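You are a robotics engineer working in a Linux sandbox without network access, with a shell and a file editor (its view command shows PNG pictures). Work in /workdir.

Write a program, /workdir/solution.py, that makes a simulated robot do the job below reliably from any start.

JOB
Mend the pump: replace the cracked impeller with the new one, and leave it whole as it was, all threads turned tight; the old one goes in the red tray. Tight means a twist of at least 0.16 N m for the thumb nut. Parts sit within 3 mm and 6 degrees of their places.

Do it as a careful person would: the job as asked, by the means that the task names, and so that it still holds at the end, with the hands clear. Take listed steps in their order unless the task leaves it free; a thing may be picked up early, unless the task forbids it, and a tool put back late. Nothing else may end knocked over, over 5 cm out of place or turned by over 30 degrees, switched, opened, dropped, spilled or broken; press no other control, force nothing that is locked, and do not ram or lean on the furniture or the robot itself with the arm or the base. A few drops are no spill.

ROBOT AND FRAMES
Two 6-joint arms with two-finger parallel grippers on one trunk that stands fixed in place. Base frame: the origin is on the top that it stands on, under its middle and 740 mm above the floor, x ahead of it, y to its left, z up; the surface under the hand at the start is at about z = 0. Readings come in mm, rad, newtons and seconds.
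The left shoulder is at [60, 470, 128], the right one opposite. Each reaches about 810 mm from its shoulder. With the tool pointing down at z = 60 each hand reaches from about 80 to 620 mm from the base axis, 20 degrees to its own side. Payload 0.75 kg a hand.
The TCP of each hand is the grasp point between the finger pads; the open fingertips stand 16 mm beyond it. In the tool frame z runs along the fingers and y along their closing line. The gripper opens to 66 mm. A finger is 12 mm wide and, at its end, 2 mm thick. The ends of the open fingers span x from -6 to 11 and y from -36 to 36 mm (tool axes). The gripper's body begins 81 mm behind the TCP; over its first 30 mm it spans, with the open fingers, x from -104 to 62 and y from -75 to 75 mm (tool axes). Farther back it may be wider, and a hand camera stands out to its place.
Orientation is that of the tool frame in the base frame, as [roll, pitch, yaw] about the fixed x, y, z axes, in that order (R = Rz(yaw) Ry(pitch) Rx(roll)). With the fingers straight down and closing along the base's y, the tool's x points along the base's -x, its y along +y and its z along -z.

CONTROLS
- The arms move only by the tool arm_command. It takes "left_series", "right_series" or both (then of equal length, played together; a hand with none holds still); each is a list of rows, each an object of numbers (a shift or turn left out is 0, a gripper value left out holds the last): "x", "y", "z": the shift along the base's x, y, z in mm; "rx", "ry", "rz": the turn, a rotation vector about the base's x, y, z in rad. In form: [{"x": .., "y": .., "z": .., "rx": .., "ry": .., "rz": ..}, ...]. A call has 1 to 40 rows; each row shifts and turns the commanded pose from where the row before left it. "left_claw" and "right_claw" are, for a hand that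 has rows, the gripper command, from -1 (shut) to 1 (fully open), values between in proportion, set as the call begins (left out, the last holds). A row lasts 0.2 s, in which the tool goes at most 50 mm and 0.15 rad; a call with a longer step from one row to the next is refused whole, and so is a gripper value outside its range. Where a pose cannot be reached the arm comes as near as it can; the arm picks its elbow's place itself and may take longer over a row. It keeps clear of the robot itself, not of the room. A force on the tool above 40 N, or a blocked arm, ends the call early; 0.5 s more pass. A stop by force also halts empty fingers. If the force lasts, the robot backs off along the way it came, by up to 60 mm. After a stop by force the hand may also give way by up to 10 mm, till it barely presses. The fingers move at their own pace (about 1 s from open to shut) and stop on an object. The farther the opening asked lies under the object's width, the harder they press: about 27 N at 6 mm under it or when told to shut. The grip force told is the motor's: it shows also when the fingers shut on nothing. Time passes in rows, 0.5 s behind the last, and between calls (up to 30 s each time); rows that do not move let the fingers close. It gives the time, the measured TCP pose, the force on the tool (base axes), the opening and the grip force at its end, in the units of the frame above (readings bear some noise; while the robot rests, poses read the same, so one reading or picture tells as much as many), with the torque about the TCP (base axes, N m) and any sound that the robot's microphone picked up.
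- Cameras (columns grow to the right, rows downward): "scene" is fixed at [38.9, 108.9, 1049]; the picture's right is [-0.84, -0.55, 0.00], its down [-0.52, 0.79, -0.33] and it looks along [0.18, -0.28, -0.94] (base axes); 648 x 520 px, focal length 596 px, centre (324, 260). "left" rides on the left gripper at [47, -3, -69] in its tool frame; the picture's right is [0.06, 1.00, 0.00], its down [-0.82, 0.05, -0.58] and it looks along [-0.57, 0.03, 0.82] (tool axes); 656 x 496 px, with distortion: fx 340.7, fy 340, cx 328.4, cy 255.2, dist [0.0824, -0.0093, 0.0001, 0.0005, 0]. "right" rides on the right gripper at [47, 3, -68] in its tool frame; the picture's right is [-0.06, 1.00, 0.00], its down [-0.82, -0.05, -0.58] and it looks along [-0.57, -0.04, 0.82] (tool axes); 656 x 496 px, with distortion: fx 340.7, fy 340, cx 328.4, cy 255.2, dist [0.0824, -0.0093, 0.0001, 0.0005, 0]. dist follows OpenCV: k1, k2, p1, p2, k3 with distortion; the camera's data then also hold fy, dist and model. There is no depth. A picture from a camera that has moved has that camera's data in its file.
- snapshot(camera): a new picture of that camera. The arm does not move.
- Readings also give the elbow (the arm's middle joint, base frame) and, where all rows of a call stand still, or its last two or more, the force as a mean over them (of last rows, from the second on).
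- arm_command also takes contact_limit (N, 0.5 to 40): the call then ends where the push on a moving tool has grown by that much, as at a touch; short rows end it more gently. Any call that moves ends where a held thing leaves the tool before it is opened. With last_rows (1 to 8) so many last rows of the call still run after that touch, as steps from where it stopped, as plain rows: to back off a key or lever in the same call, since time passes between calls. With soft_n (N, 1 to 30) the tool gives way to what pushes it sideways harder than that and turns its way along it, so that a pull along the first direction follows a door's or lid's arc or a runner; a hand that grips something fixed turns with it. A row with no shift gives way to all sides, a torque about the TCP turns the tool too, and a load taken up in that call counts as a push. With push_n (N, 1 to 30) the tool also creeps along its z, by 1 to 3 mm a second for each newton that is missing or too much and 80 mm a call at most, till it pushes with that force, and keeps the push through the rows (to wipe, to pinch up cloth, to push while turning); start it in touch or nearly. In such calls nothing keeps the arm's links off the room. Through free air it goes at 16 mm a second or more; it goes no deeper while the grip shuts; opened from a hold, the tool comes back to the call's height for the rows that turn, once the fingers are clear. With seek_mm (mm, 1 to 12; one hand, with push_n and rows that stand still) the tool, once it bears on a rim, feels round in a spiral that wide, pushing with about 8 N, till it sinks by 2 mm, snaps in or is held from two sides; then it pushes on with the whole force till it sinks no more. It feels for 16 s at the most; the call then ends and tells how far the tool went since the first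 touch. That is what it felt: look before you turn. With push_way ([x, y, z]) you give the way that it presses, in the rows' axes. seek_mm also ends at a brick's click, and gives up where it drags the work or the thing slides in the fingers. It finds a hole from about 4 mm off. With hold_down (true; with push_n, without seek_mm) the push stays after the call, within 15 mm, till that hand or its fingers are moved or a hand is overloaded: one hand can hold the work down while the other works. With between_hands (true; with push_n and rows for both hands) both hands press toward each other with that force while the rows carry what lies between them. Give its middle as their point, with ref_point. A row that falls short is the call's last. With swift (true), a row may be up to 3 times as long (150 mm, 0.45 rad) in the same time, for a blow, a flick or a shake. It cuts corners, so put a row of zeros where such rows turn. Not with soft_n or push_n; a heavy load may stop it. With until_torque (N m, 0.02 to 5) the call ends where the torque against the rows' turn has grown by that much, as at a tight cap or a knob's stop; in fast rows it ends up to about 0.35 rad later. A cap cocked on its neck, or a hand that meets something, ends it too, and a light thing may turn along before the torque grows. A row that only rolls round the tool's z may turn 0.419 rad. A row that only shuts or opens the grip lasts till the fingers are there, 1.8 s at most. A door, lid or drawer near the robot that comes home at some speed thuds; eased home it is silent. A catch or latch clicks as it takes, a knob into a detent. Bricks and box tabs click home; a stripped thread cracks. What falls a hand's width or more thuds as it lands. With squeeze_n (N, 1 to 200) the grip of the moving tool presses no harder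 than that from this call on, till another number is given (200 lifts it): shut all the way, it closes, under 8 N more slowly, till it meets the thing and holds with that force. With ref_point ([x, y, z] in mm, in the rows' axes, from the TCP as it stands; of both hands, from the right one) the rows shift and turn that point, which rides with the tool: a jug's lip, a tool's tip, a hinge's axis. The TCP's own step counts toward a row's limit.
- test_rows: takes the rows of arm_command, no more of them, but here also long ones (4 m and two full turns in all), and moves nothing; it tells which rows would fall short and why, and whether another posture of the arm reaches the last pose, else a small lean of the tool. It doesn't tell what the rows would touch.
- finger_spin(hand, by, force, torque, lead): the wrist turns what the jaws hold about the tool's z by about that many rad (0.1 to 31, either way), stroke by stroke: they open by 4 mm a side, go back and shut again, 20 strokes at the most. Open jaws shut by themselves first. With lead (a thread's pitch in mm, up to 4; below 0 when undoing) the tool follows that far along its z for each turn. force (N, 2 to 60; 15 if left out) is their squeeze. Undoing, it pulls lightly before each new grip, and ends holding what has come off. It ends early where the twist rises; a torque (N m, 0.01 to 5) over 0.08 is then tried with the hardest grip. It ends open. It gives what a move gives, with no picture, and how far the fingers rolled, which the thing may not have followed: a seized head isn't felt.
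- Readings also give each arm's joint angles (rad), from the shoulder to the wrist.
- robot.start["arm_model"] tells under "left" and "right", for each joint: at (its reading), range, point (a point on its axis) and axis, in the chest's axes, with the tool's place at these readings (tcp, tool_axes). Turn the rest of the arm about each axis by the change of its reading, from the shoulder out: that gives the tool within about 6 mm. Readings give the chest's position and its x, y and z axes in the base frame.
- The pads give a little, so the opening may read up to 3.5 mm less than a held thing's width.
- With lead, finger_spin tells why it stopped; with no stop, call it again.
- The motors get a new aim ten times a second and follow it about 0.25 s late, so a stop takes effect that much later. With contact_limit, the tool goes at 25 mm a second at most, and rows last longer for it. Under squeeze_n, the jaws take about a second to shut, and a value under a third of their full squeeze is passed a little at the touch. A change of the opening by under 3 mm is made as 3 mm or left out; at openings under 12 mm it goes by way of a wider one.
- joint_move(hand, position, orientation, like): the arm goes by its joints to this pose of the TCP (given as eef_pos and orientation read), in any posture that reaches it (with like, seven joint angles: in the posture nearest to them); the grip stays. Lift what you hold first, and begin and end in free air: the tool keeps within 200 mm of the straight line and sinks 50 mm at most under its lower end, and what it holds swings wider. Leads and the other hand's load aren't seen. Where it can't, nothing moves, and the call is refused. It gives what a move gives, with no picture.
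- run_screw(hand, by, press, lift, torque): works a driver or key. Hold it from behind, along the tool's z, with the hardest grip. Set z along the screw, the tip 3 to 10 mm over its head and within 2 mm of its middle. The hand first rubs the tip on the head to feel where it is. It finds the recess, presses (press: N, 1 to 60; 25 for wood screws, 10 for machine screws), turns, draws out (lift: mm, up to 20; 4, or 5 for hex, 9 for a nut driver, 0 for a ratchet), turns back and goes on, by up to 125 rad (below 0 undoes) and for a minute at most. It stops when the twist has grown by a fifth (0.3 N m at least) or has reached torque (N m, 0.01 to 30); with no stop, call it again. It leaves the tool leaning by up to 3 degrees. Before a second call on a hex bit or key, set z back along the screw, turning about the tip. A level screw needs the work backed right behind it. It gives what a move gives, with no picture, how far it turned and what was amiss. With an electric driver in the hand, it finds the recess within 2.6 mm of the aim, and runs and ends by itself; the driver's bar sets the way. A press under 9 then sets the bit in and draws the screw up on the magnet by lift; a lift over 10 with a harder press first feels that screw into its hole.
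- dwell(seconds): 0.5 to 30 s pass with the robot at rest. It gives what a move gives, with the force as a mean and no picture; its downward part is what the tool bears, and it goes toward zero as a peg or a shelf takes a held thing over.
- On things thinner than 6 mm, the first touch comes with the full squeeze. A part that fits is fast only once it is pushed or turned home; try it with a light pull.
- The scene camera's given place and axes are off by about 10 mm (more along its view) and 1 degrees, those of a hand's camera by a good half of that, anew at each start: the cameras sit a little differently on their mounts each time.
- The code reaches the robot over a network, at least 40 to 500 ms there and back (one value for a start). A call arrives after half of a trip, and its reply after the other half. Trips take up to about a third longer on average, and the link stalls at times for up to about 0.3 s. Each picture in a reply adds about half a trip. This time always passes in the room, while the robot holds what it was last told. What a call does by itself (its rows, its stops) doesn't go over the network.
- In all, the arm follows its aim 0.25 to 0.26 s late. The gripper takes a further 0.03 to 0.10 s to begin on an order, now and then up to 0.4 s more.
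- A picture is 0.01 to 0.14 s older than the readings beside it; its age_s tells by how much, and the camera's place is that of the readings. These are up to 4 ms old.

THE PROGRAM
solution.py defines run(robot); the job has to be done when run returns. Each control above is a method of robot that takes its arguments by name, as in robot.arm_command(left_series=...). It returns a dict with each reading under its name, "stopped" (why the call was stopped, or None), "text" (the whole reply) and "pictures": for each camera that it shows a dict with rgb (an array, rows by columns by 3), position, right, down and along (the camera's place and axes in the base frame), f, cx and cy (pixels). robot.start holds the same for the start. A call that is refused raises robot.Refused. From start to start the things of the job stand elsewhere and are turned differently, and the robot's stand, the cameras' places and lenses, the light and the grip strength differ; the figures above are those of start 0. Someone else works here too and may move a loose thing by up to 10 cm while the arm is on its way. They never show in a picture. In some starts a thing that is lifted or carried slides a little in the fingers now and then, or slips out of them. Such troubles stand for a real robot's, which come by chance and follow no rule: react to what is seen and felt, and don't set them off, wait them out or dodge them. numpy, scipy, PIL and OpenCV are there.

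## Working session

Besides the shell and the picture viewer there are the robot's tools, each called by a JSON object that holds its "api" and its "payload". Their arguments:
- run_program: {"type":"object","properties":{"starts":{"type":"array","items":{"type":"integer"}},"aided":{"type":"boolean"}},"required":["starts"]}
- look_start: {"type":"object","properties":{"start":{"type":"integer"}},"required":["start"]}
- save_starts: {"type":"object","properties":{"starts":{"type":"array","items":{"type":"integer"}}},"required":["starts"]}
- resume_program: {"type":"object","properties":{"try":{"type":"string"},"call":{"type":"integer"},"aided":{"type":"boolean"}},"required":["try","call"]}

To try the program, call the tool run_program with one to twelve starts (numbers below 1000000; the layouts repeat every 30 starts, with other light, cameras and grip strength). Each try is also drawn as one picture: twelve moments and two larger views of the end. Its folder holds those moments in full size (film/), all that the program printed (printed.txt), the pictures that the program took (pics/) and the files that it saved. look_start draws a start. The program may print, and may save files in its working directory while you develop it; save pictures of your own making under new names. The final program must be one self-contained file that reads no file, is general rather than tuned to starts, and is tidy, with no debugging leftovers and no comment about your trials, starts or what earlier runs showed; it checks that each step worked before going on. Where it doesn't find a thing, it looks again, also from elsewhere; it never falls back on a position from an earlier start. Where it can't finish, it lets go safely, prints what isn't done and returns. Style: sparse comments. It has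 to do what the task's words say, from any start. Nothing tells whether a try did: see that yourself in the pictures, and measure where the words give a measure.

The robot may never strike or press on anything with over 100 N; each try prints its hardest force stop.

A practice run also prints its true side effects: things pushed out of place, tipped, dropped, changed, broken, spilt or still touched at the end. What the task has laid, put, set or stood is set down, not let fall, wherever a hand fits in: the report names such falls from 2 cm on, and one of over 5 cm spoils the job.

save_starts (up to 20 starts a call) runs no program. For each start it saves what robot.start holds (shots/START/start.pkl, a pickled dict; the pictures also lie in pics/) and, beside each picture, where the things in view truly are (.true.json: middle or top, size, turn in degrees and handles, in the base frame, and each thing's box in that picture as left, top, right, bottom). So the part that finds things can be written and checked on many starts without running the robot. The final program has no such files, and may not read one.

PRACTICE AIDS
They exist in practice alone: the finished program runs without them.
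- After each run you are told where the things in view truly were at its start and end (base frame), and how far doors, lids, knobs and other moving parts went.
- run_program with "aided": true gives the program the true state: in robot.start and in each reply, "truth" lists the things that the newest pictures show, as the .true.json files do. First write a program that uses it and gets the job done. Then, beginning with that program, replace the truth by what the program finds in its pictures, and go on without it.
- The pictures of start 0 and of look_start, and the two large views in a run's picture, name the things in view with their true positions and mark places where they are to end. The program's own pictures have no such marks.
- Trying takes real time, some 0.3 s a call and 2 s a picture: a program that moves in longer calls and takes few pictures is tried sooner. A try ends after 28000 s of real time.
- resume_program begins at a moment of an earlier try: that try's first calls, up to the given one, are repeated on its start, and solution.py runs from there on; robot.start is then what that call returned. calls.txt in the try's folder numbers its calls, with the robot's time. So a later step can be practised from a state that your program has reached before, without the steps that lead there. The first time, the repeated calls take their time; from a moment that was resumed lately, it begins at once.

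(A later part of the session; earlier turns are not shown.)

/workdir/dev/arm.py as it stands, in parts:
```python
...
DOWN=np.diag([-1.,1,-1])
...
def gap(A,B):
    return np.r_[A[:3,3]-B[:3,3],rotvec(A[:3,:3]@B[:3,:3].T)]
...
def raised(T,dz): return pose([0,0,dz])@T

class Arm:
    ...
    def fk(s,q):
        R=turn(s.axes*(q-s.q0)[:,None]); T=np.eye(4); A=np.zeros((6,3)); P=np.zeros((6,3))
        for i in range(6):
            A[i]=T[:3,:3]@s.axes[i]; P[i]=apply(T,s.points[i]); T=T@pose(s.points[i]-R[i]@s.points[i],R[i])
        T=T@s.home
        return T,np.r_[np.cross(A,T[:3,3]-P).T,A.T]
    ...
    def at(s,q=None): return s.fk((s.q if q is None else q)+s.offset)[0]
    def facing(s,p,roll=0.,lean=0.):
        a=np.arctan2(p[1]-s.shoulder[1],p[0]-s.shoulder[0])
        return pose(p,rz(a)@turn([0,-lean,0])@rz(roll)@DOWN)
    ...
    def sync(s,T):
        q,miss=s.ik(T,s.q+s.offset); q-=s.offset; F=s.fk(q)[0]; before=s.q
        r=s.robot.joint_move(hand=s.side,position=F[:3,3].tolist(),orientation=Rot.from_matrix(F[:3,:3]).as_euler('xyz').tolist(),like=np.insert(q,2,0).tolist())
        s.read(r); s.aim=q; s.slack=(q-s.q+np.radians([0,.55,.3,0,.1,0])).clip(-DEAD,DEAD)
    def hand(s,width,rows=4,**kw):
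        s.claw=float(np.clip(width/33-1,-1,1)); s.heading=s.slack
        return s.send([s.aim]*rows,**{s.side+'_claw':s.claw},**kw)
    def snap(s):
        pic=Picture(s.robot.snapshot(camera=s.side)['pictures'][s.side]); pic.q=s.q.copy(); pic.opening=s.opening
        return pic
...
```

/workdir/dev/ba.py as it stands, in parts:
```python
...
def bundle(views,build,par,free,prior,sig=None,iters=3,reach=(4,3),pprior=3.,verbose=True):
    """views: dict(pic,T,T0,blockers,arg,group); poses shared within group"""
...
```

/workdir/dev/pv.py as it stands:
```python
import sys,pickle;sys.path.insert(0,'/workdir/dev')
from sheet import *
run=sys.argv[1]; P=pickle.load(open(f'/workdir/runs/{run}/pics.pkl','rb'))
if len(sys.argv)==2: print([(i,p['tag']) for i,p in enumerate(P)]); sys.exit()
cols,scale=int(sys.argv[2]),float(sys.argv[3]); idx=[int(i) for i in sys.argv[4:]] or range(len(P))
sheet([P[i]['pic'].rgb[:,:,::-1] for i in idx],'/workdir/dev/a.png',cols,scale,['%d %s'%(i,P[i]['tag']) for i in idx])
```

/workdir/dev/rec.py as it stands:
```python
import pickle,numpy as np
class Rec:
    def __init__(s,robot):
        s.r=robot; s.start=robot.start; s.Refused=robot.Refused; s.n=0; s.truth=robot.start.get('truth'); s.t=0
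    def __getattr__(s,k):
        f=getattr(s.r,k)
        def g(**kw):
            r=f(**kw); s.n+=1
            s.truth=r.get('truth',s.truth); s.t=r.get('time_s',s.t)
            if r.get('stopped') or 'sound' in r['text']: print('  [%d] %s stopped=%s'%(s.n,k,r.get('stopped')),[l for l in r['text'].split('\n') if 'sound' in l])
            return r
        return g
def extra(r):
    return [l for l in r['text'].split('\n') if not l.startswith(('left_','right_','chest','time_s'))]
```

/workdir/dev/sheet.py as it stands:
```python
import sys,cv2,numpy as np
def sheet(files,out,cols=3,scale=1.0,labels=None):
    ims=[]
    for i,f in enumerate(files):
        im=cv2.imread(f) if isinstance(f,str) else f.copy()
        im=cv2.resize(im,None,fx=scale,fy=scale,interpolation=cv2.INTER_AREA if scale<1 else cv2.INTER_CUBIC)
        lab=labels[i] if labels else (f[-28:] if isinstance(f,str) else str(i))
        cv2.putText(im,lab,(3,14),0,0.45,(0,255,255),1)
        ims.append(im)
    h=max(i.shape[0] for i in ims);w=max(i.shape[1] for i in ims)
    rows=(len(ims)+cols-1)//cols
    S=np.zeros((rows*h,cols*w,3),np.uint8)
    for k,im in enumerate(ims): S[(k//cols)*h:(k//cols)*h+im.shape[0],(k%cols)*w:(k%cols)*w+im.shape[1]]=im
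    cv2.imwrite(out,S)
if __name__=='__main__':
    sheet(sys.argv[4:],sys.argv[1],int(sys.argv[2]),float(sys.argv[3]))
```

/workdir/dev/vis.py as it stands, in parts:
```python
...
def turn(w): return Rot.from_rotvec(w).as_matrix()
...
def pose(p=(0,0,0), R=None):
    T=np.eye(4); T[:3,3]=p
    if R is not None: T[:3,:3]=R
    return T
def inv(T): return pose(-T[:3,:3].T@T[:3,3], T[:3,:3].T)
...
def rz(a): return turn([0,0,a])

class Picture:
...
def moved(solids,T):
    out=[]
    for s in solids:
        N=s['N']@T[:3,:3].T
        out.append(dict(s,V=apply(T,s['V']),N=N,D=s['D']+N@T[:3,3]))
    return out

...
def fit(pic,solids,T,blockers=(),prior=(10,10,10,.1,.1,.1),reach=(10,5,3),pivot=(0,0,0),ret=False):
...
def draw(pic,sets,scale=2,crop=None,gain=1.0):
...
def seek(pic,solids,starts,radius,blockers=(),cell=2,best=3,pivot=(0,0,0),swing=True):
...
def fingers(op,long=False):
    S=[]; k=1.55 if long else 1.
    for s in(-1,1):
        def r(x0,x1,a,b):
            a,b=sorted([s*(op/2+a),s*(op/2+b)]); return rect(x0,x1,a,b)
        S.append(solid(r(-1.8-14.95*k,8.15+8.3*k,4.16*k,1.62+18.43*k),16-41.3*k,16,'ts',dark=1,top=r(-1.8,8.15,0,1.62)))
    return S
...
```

View /workdir/dev/a.png

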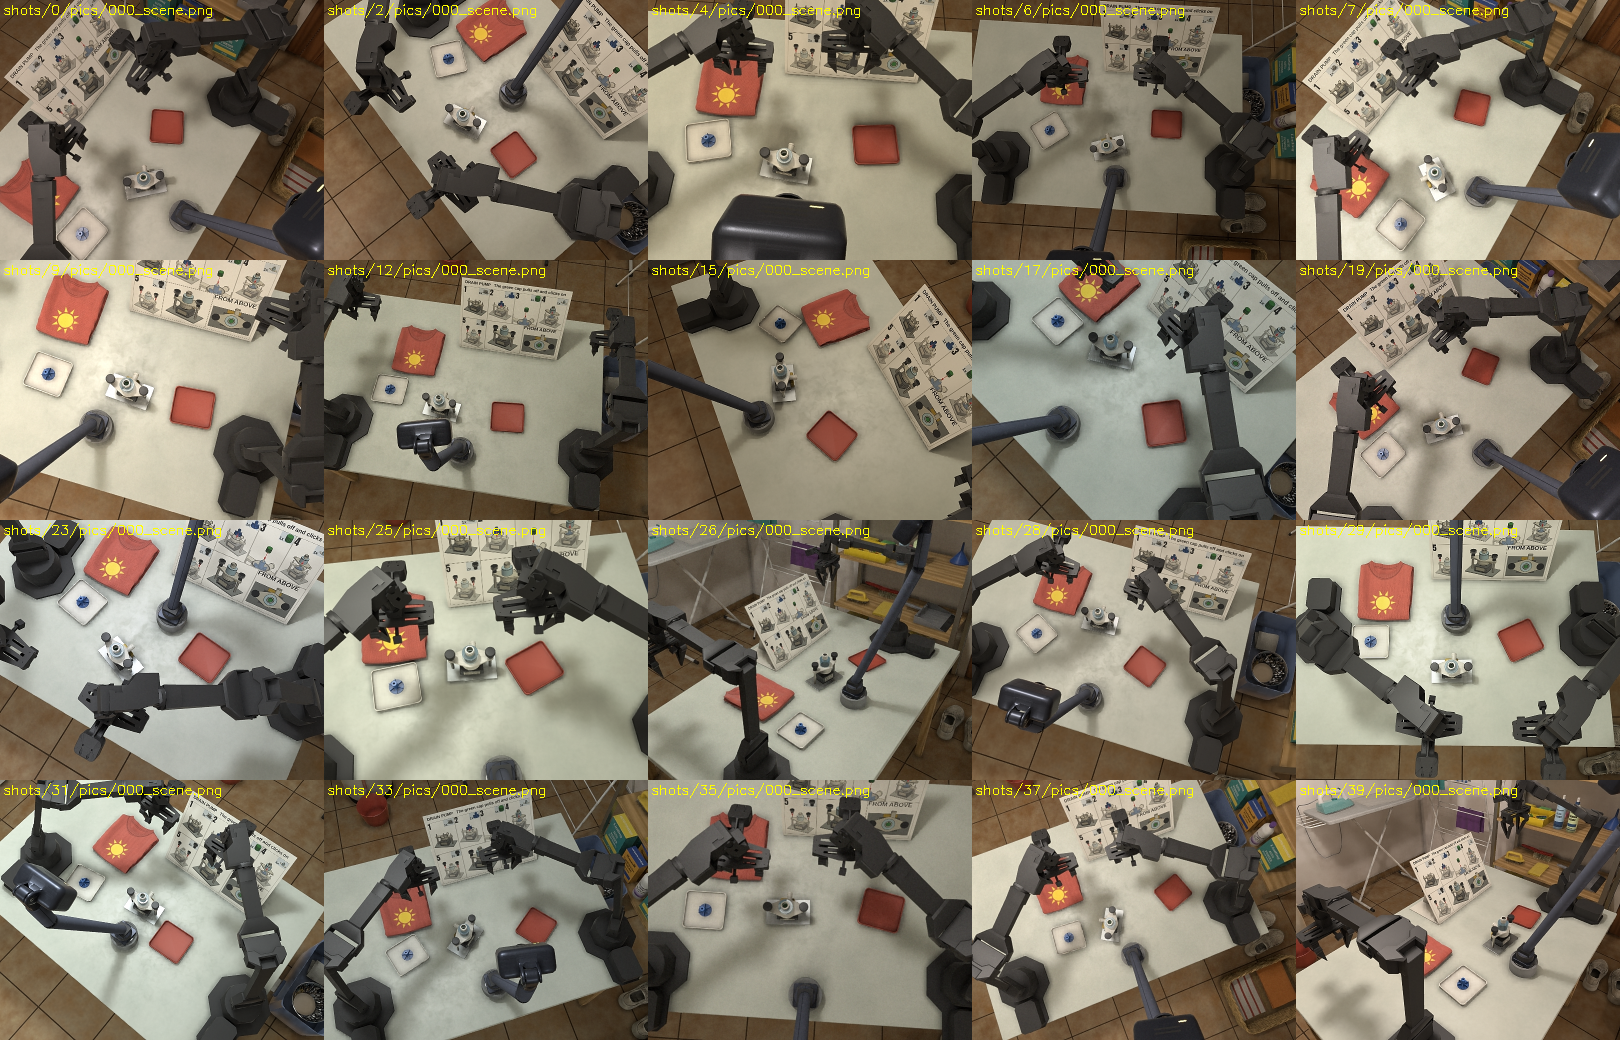

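```bash
cd /workdir && cat > solution.py <<'E'
import sys,pickle,time;sys.path.insert(0,'/workdir/dev')
from arm import *
from rec import *
np.set_printoptions(precision=2,suppress=True,linewidth=190)
def run(robot):
    robot=Rec(robot); L,R=Arm(robot,'left'),Arm(robot,'right'); PICS=[]
    R.sync(R.facing([230,-440,260])); L.sync(L.facing([230,440,260])); print(np.degrees(L.q),np.degrees(R.q))
    PICS.append(dict(pic=Picture(robot.snapshot(camera='scene')['pictures']['scene']),tag='scene'))
    a=L
    for p in([104,39,111],[120,50,111],[135,20,111],[80,39,111]):
      out=[]
      for r in range(-165,166,30):
        G=a.facing(p,np.radians(r)); A=a.fk(a.aim)[0]; H=raised(G,150); rows=[]
        for X,Y in((A,H),(H,G)): rows.append(dict(zip(('x','y','z','rx','ry','rz'),map(float,gap(Y,X)))))
        t=robot.test_rows(left_series=rows)['text']; out.append((r,t[:230]))
      print(p); [print('  ',o) for o in out]
    R.sync(pose([250,-130,250],turn([np.radians(75),0,0])@rz(np.pi/2)@DOWN))
    for r in(0,np.pi/2,2.8):
        L.sync(L.facing([250,130,200],r)); L.hand(35)
        PICS.append(dict(pic=R.snap(),tag='hand',L=L.at(),R=R.at(),eye=R.eye))
        PICS.append(dict(pic=Picture(robot.snapshot(camera='scene')['pictures']['scene']),tag='scene',L=L.at()))
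    pickle.dump(PICS,open('pics.pkl','wb'))
E
```

```text
(no output)
```

{"api": "run_program", "payload": {"starts": [15], "aided": true}}

```text
start 15: the program ran to its end; ended at 46 s after 64 calls; force stops 0; side effects: none; picture: runs/014_start15/film.png
truly, at the start (base frame, mm): drain pump middle [126.0, 86.0, 49.0], turned -109.0 degrees; new impeller middle [203.0, 316.0, 20.0], turned -152.0 degrees; pump cover middle [121.0, 88.0, 100.0], turned -109.0 degrees; thumb nut middle [138.0, 137.0, 93.0], turned -109.0 degrees; thumb nut middle [104.0, 39.0, 93.0], turned -109.0 degrees; red tray top [195.0, -150.0, 4.0], turned -65.0 degrees; spares tray middle [203.0, 316.0, 7.0], turned -62.0 degrees; small red t-shirt middle [396.0, 254.0, 11.0], its own corners (two of the hem, then the upper outer ends) [[505.0, 281.0, 12.0], [505.0, 207.0, 8.0], [426.0, 188.0, 9.0], [424.0, 319.0, 11.0]], the middle of its top edge [508.0, 259.0, 8.0], 27% lying open; pump leaflet middle [552.0, -111.0, 133.0], turned -89.0 degrees; red tray middle [195.0, -150.0, 7.0], turned -65.0 degrees
truly, at the end (base frame, mm): drain pump middle [126.0, 86.0, 49.0], turned -109.0 degrees; new impeller middle [203.0, 316.0, 20.0], turned -152.0 degrees; pump cover middle [121.0, 88.0, 100.0], turned -109.0 degrees; thumb nut middle [138.0, 137.0, 93.0], turned -109.0 degrees; thumb nut middle [104.0, 39.0, 93.0], turned -109.0 degrees; red tray top [195.0, -150.0, 4.0], turned -65.0 degrees; red tray middle [195.0, -150.0, 7.0], turned -65.0 degrees; small red t-shirt middle [396.0, 254.0, 11.0], its own corners (two of the hem, then the upper outer ends) [[505.0, 281.0, 12.0], [505.0, 207.0, 8.0], [426.0, 188.0, 9.0], [424.0, 319.0, 11.0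]], the middle of its top edge [508.0, 259.0, 8.0], 27% lying open; spares tray middle [203.0, 316.0, 7.0], turned -62.0 degrees; pump leaflet middle [552.0, -111.0, 133.0], turned -89.0 degrees
 (-165, 'left hand would fall short: row 1, 2 (row 1: joint 6 at its end (1 is at the shoulder); short by 52.0 mm and 0.279 rad; another posture of the arm reaches the last pose)')
   (-135, 'left hand would fall short: row 1, 2 (row 1: joint 6 at its end (1 is at the shoulder); short by 110.0 mm and 0.733 rad; another posture of the arm reaches the last pose)')
   (-105, 'every row is in reach')
   (-75, 'every row is in reach')
   (-45, 'every row is in reach')
   (-15, 'every row is in reach')
   (15, 'every row is in reach')
   (45, 'every row is in reach')
   (75, 'every row is in reach')
   (105, 'every row is in reach')
   (135, 'every row is in reach')
   (165, 'every row is in reach')
[135, 20, 111]
   (-165, 'left hand would fall short: row 1, 2 (row 1: joint 6 at its end (1 is at the shoulder); short by 56.0 mm and 0.279 rad; another posture of the arm reaches the last pose)')
   (-135, 'left hand would fall short: row 1, 2 (row 1: joint 6 at its end (1 is at the shoulder); short by 117.0 mm and 0.733 rad; another posture of the arm reaches the last pose)')
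   (-105, 'every row is in reach')
   (-75, 'every row is in reach')
   (-45, 'every row is in reach')
   (-15, 'every row is in reach')
   (15, 'every row is in reach')
   (45, 'every row is in reach')
   (75, 'every row is in reach')
   (105, 'every row is in reach')
   (135, 'every row is in reach')
   (165, 'every row is in reach')
[80, 39, 111]
   (-165, 'left hand would fall short: row 1, 2 (row 1: joint 6 at its end (1 is at the shoulder); short by 58.0 mm and 0.279 rad; another posture of the arm reaches the last pose)')
   (-135, 'left hand would fall short: row 1, 2 (row 1: joint 6 at its end (1 is at the shoulder); short by 119.0 mm and 0.716 rad; another posture of the arm reaches the last pose)')
   (-105, 'left hand would fall short: row 1, 2 (row 1: joint 6 at its end (1 is at the shoulder); short by 161.0 mm and 1.169 rad; another posture of the arm reaches the last pose)')
   (-75, "left hand would fall short: row 2 (row 2: the arm would meet the robot's body; short by 8.0 mm and 0.0 rad; no clear posture reaches the last pose from here; it does with the tool turned by [0.244, 0.087, 0.0] rad about the base a")
   (-45, 'every row is in reach')
   (-15, 'every row is in reach')
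   (15, 'every row is in reach')
   (45, 'every row is in reach')
   (75, 'every row is in reach')
   (105, 'every row is in reach')
   (135, 'every row is in reach')
   (165, 'every row is in reach')
```

```bash
cd /workdir; ls runs; cut -c1-260 runs/*_start15/printed.txt | head -60; python dev/pv.py $(basename runs/*_start15) 3 0.8 1 3 5 2 4 0
```

```text
002_start1
004_start0
005_start21
006_start19
006_start3
007_start3
008_start3
009_start3
010_start3
011_start3
012_start3
013_start3
014_start15
[ 10.14 -34.04 114.88  -0.01 100.12   0.26] [ 10.04 -33.97 114.85  -0.09  99.58   0.31]
[104, 39, 111]
   (-165, 'left hand would fall short: row 1, 2 (row 1: joint 6 at its end (1 is at the shoulder); short by 55.0 mm and 0.279 rad; another posture of the arm reaches the last pose)')
   (-135, 'left hand would fall short: row 1, 2 (row 1: joint 6 at its end (1 is at the shoulder); short by 115.0 mm and 0.733 rad; another posture of the arm reaches the last pose)')
   (-105, 'every row is in reach')
   (-75, 'every row is in reach')
   (-45, 'every row is in reach')
   (-15, 'every row is in reach')
   (15, 'every row is in reach')
   (45, 'every row is in reach')
   (75, 'every row is in reach')
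   (105, 'every row is in reach')
   (135, 'every row is in reach')
   (165, 'every row is in reach')
[120, 50, 111]
   (-165, 'left hand would fall short: row 1, 2 (row 1: joint 6 at its end (1 is at the shoulder); short by 52.0 mm and 0.279 rad; another posture of the arm reaches the last pose)')
   (-135, 'left hand would fall short: row 1, 2 (row 1: joint 6 at its end (1 is at the shoulder); short by 110.0 mm and 0.733 rad; another posture of the arm reaches the last pose)')
   (-105, 'every row is in reach')
   (-75, 'every row is in reach')
   (-45, 'every row is in reach')
   (-15, 'every row is in reach')
   (15, 'every row is in reach')
   (45, 'every row is in reach')
   (75, 'every row is in reach')
   (105, 'every row is in reach')
   (135, 'every row is in reach')
   (165, 'every row is in reach')
[135, 20, 111]
   (-165, 'left hand would fall short: row 1, 2 (row 1: joint 6 at its end (1 is at the shoulder); short by 56.0 mm and 0.279 rad; another posture of the arm reaches the last pose)')
   (-135, 'left hand would fall short: row 1, 2 (row 1: joint 6 at its end (1 is at the shoulder); short by 117.0 mm and 0.733 rad; another posture of the arm reaches the last pose)')
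   (-105, 'every row is in reach')
   (-75, 'every row is in reach')
   (-45, 'every row is in reach')
   (-15, 'every row is in reach')
   (15, 'every row is in reach')
   (45, 'every row is in reach')
   (75, 'every row is in reach')
   (105, 'every row is in reach')
   (135, 'every row is in reach')
   (165, 'every row is in reach')
[80, 39, 111]
   (-165, 'left hand would fall short: row 1, 2 (row 1: joint 6 at its end (1 is at the shoulder); short by 58.0 mm and 0.279 rad; another posture of the arm reaches the last pose)')
   (-135, 'left hand would fall short: row 1, 2 (row 1: joint 6 at its end (1 is at the shoulder); short by 119.0 mm and 0.716 rad; another posture of the arm reaches the last pose)')
   (-105, 'left hand would fall short: row 1, 2 (row 1: joint 6 at its end (1 is at the shoulder); short by 161.0 mm and 1.169 rad; another posture of the arm reaches the last pose)')
   (-75, "left hand would fall short: row 2 (row 2: the arm would meet the robot's body; short by 8.0 mm and 0.0 rad; no clear posture reaches the last pose from here; it does with the tool turned by [0.244, 0.087, 0.0] rad about the base a")
   (-45, 'every row is in reach')
   (-15, 'every row is in reach')
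   (15, 'every row is in reach')
   (45, 'every row is in reach')
   (75, 'every row is in reach')
   (105, 'every row is in reach')
   (135, 'every row is in reach')
   (165, 'every row is in reach')
```

View /workdir/dev/a.png

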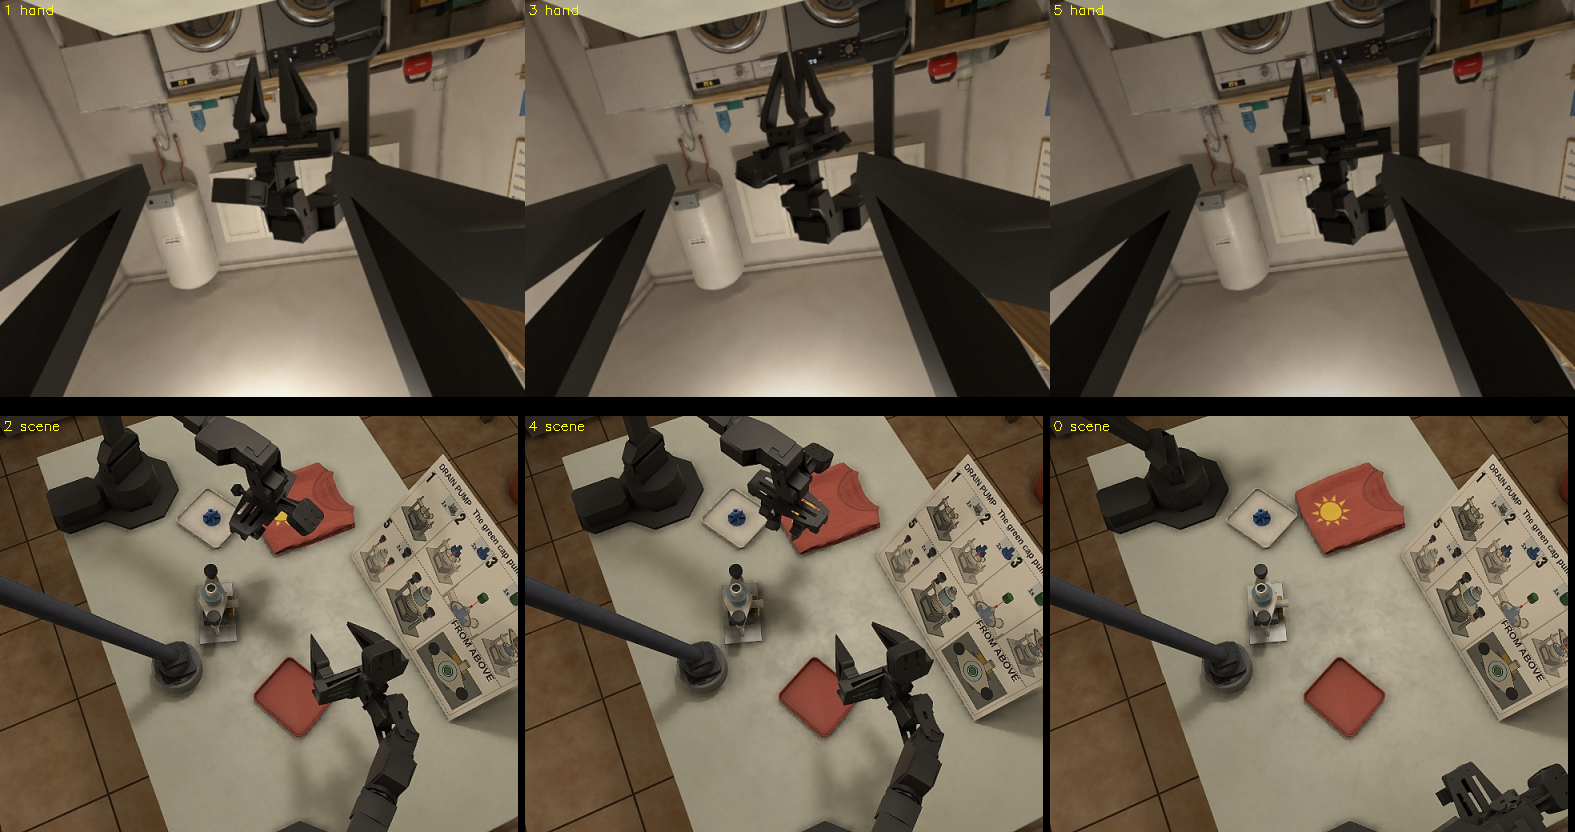

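```bash
cd /workdir && python - <<'E'
import pickle,numpy as np
for n in range(0,40):
    s=pickle.load(open(f'shots/{n}/start.pkl','rb'))
    print(n,[np.round(s[h+'_eef_pos']).astype(int).tolist()+np.round(np.degrees(s[h+'_joint angles'])).astype(int)[[3,4,5,6]].tolist() for h in('left','right')],s['left_opening'])
E
cat > dev/an11.py <<'E'
import sys;sys.path.insert(0,'/workdir/dev')
from model1 import *
from ba import *
from sheet import *
P=pickle.load(open('/workdir/dev/par1.pkl','rb')); P.update(bore=3.3,hub=7.1,hubz=30.8,cap=7.5,caph=13.2)
L=lambda r:pickle.load(open(f'/workdir/runs/{r}_start3/pics.pkl','rb'))
A,B,C=L('009'),L('010'),L('011')
out=[]
def go(model,items,free):
    global P
    views=[]
    for k,(p,guess) in enumerate(items):
        Bl=moved(fingers(p['op'],True),p['eye']); T=p['eye']@inv(p['at'])@pose(guess if len(guess)==3 else p['at'][:3,3]-[0,0,guess[0]])
        S=model(P); c=[T]+[x[1] for x in seek(p['pic'],S,[T],40,Bl,best=2,swing=False)]
        T,sc,o=max([fit(p['pic'],S,T1,Bl,prior=(5,5,5,.01,.01,.01),reach=(10,6,4,3)) for T1 in c],key=lambda r:r[1])
        W=p['at']@inv(p['eye'])@T; print(round(sc,2),W[:3,3].round(1),end='; ')
        views.append(dict(pic=p['pic'],T=T,T0=p['eye']@inv(p['at'])@pose(W[:3,3]),group=k,blockers=Bl))
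    print(); P=bundle(views,lambda p,a:model(p),P,free.split(),(5,5,5,.01,.01,.01),iters=4,reach=(4,3,3,3))
    print([ (p['at']@inv(p['eye'])@v['T'])[:3,3].round(1).tolist() for (p,g),v in zip(items,views)])
    for v in views[:4]:
        c=v['o']['uv'].mean(0).astype(int); out.append(draw(v['pic'],[v['o']],2.4,(max(c[0]-80,0),max(c[1]-80,0),160,160),1.5))
go(nut,[(A[1],[33]),(A[6],[335,94,0]),(A[20],[337,45,0]),(B[8],[335,94,0]),(A[3],[33]),(A[21],[337,45,0]),(C[12],[337,45,0]),(A[16],[33])],'nk kz0 kz1 nz0')
go(cap,[(C[0],[19]),(C[3],[335,-3,0]),(C[1],[19]),(C[8],[335,-3,0])],'caph')
go(impeller,[(C[9],[35]),(C[12],[300,148,0]),(C[18],[195,281,4]),(C[19],[195,281,4]),(C[17],[195,281,4]),(C[10],[35])],'discz hub hubz bore hz')
sheet(out,'/workdir/dev/a.png',4,1.)
E
python dev/an11.py
```

```text
0 [[350, 57, 232, 36, 0, 109, 55], [272, -228, 313, 79, 0, 106, 49]] 66.0
1 [[329, 131, 234, 68, 0, 97, 51], [315, -163, 235, 78, 0, 94, 50]] 66.0
2 [[326, 138, 262, 64, 0, 102, 51], [320, -153, 235, 75, 0, 95, 50]] 65.9
3 [[320, 152, 235, 75, 0, 95, 50], [340, -98, 233, 56, 0, 101, 53]] 66.1
4 [[314, 164, 234, 79, 0, 94, 50], [344, -88, 233, 52, 0, 103, 53]] 65.9
5 [[304, 184, 272, 76, 0, 100, 50], [285, -56, 264, 45, 0, 109, 61]] 66.1
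6 [[313, 166, 234, 79, 0, 94, 50], [328, -133, 234, 69, 0, 97, 51]] 66.0
7 [[320, 152, 235, 75, 0, 95, 51], [315, -162, 235, 78, 0, 94, 50]] 65.9
8 [[336, 113, 274, 50, 0, 108, 52], [310, -170, 235, 81, 0, 93, 50]] 65.9
9 [[396, 470, 205, 99, 0, 85, 0], [282, -396, 365, 81, 0, 117, 18]] 66.0
10 [[395, 470, 204, 99, 0, 85, 0], [262, -326, 351, 83, 0, 113, 35]] 65.9
11 [[296, 195, 293, 75, 0, 104, 49], [349, -60, 233, 37, 0, 109, 55]] 66.0
12 [[376, 403, 260, 91, 0, 96, 12], [396, -470, 205, 99, 0, 85, 0]] 66.0
13 [[324, 144, 283, 60, 0, 106, 51], [305, -180, 261, 78, 0, 98, 50]] 66.1
14 [[351, 53, 233, 33, 0, 111, 55], [337, -248, 236, 89, 0, 92, 39]] 65.9
15 [[274, 317, 364, 76, 0, 116, 36], [396, -470, 204, 99, 0, 85, 0]] 66.0
16 [[333, 122, 269, 56, 0, 106, 52], [350, -229, 235, 84, 0, 93, 40]] 66.1
17 [[320, 154, 234, 76, 0, 95, 50], [329, -133, 234, 69, 0, 97, 51]] 65.9
18 [[350, 230, 235, 84, 0, 93, 40], [351, -49, 233, 29, 0, 112, 55]] 66.0
19 [[320, 153, 281, 64, 0, 105, 50], [322, -147, 235, 73, 0, 95, 51]] 66.0
20 [[396, 471, 204, 99, 0, 85, 0], [291, -301, 340, 79, 0, 111, 36]] 66.0
21 [[327, 136, 235, 70, 0, 96, 51], [330, -128, 234, 67, 0, 97, 52]] 66.1
22 [[442, 383, 235, 80, 0, 94, 13], [290, -6, 232, 23, 0, 115, 63]] 66.0
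23 [[352, 47, 233, 27, 0, 114, 55], [348, -233, 257, 80, 0, 97, 39]] 65.9
24 [[364, 287, 281, 80, 0, 101, 31], [290, -13, 233, 30, 0, 112, 63]] 66.1
25 [[308, 176, 235, 82, 0, 93, 50], [276, -90, 282, 54, 0, 108, 60]] 66.0
26 [[396, 470, 274, 85, 0, 99, 0], [363, -348, 279, 86, 0, 99, 22]] 66.0
27 [[324, 266, 291, 82, 0, 102, 38], [396, -470, 204, 99, 0, 85, 0]] 66.1
28 [[307, 178, 290, 70, 0, 104, 50], [333, -121, 234, 65, 0, 98, 52]] 66.0
29 [[359, 215, 234, 80, 0, 94, 40], [348, -64, 232, 41, 0, 107, 54]] 65.9
30 [[290, 18, 232, 34, 0, 110, 63], [380, -328, 235, 90, 0, 92, 24]] 66.0
31 [[338, 108, 234, 60, 0, 100, 52], [318, -157, 272, 68, 0, 102, 50]] 66.0
32 [[318, 157, 235, 76, 0, 95, 50], [320, -153, 235, 75, 0, 95, 50]] 65.9
33 [[315, 162, 235, 78, 0, 94, 50], [331, -126, 234, 67, 0, 98, 52]] 66.1
34 [[316, 161, 280, 67, 0, 104, 50], [345, -80, 233, 49, 0, 104, 54]] 65.9
35 [[314, 166, 235, 79, 0, 94, 50], [347, -72, 233, 45, 0, 105, 54]] 65.9
36 [[324, 144, 234, 73, 0, 96, 51], [323, -143, 234, 72, 0, 96, 51]] 66.0
37 [[332, 125, 265, 58, 0, 104, 52], [329, -130, 234, 68, 0, 97, 52]] 65.9
38 [[337, 110, 233, 61, 0, 99, 52], [313, -166, 235, 80, 0, 94, 50]] 66.0
39 [[396, 470, 204, 99, 0, 85, 0], [276, -315, 358, 78, 0, 115, 36]] 65.9
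0.78 [153.8  99.1 135.6]; 0.68 [334.4  94.5   2.4]; 0.63 [337.3  46.    3.3]; 0.78 [336.3  92.4   1.5]; 0.75 [334.6  94.9  26.9]; 0.88 [338.2  45.    1.2]; 0.91 [3.353e+02 4.570e+01 2.000e-01]; 0.74 [217.6  17.3 143.8]; 
rms 0.5522026004770149 nk=7.55(0.14) kz0=18.80(1.28) kz1=29.78(1.25) nz0=0.71(1.31)
neck:131,0.82,-0.01,0.29 knob:712,0.73,0.02,0.59
[[153.8, 98.8, 135.7], [334.3, 94.7, 2.5], [337.2, 46.0, 3.2], [335.2, 92.4, 2.6], [334.3, 95.1, 27.1], [337.4, 45.2, 1.9], [334.6, 47.0, 0.9], [217.5, 17.7, 144.0]]
1.0 [186.   59.9 131.6]; 0.96 [335.6  -4.3   0.8]; 1.0 [334.3  -3.2  15.9]; 0.0 [335.  -3.  -0.]; 
rms 0.24304462804646268 caph=13.31(0.59)
cap:165,0.85,-0.01,0.24
[[186.0, 59.7, 131.2], [335.7, -4.4, 0.5], [334.4, -3.4, 15.5], [334.7, -2.7, -0.6]]
0.87 [184.9  57.9 105.7]; 0.61 [ 3.002e+02  1.470e+02 -1.000e-01]; 0.85 [193.7 284.2   1.9]; 0.87 [193.9 285.    1.9]; 0.97 [193.4 283.9   0.6]; 0.97 [304.  150.3  21.1]; 
rms 0.4876628282667041 discz=1.18(0.55) hub=7.21(0.05) hubz=30.09(0.41) bore=3.27(0.05) hz=30.31(0.42)
disc:577,0.80,-0.00,0.36 hub:346,0.74,0.08,0.69 bore:135,0.86,-0.02,0.35
[[184.9, 58.0, 106.6], [300.1, 147.1, 1.0], [193.6, 284.3, 2.9], [193.7, 285.0, 2.7], [193.3, 284.0, 1.7], [303.9, 150.4, 21.7]]
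```

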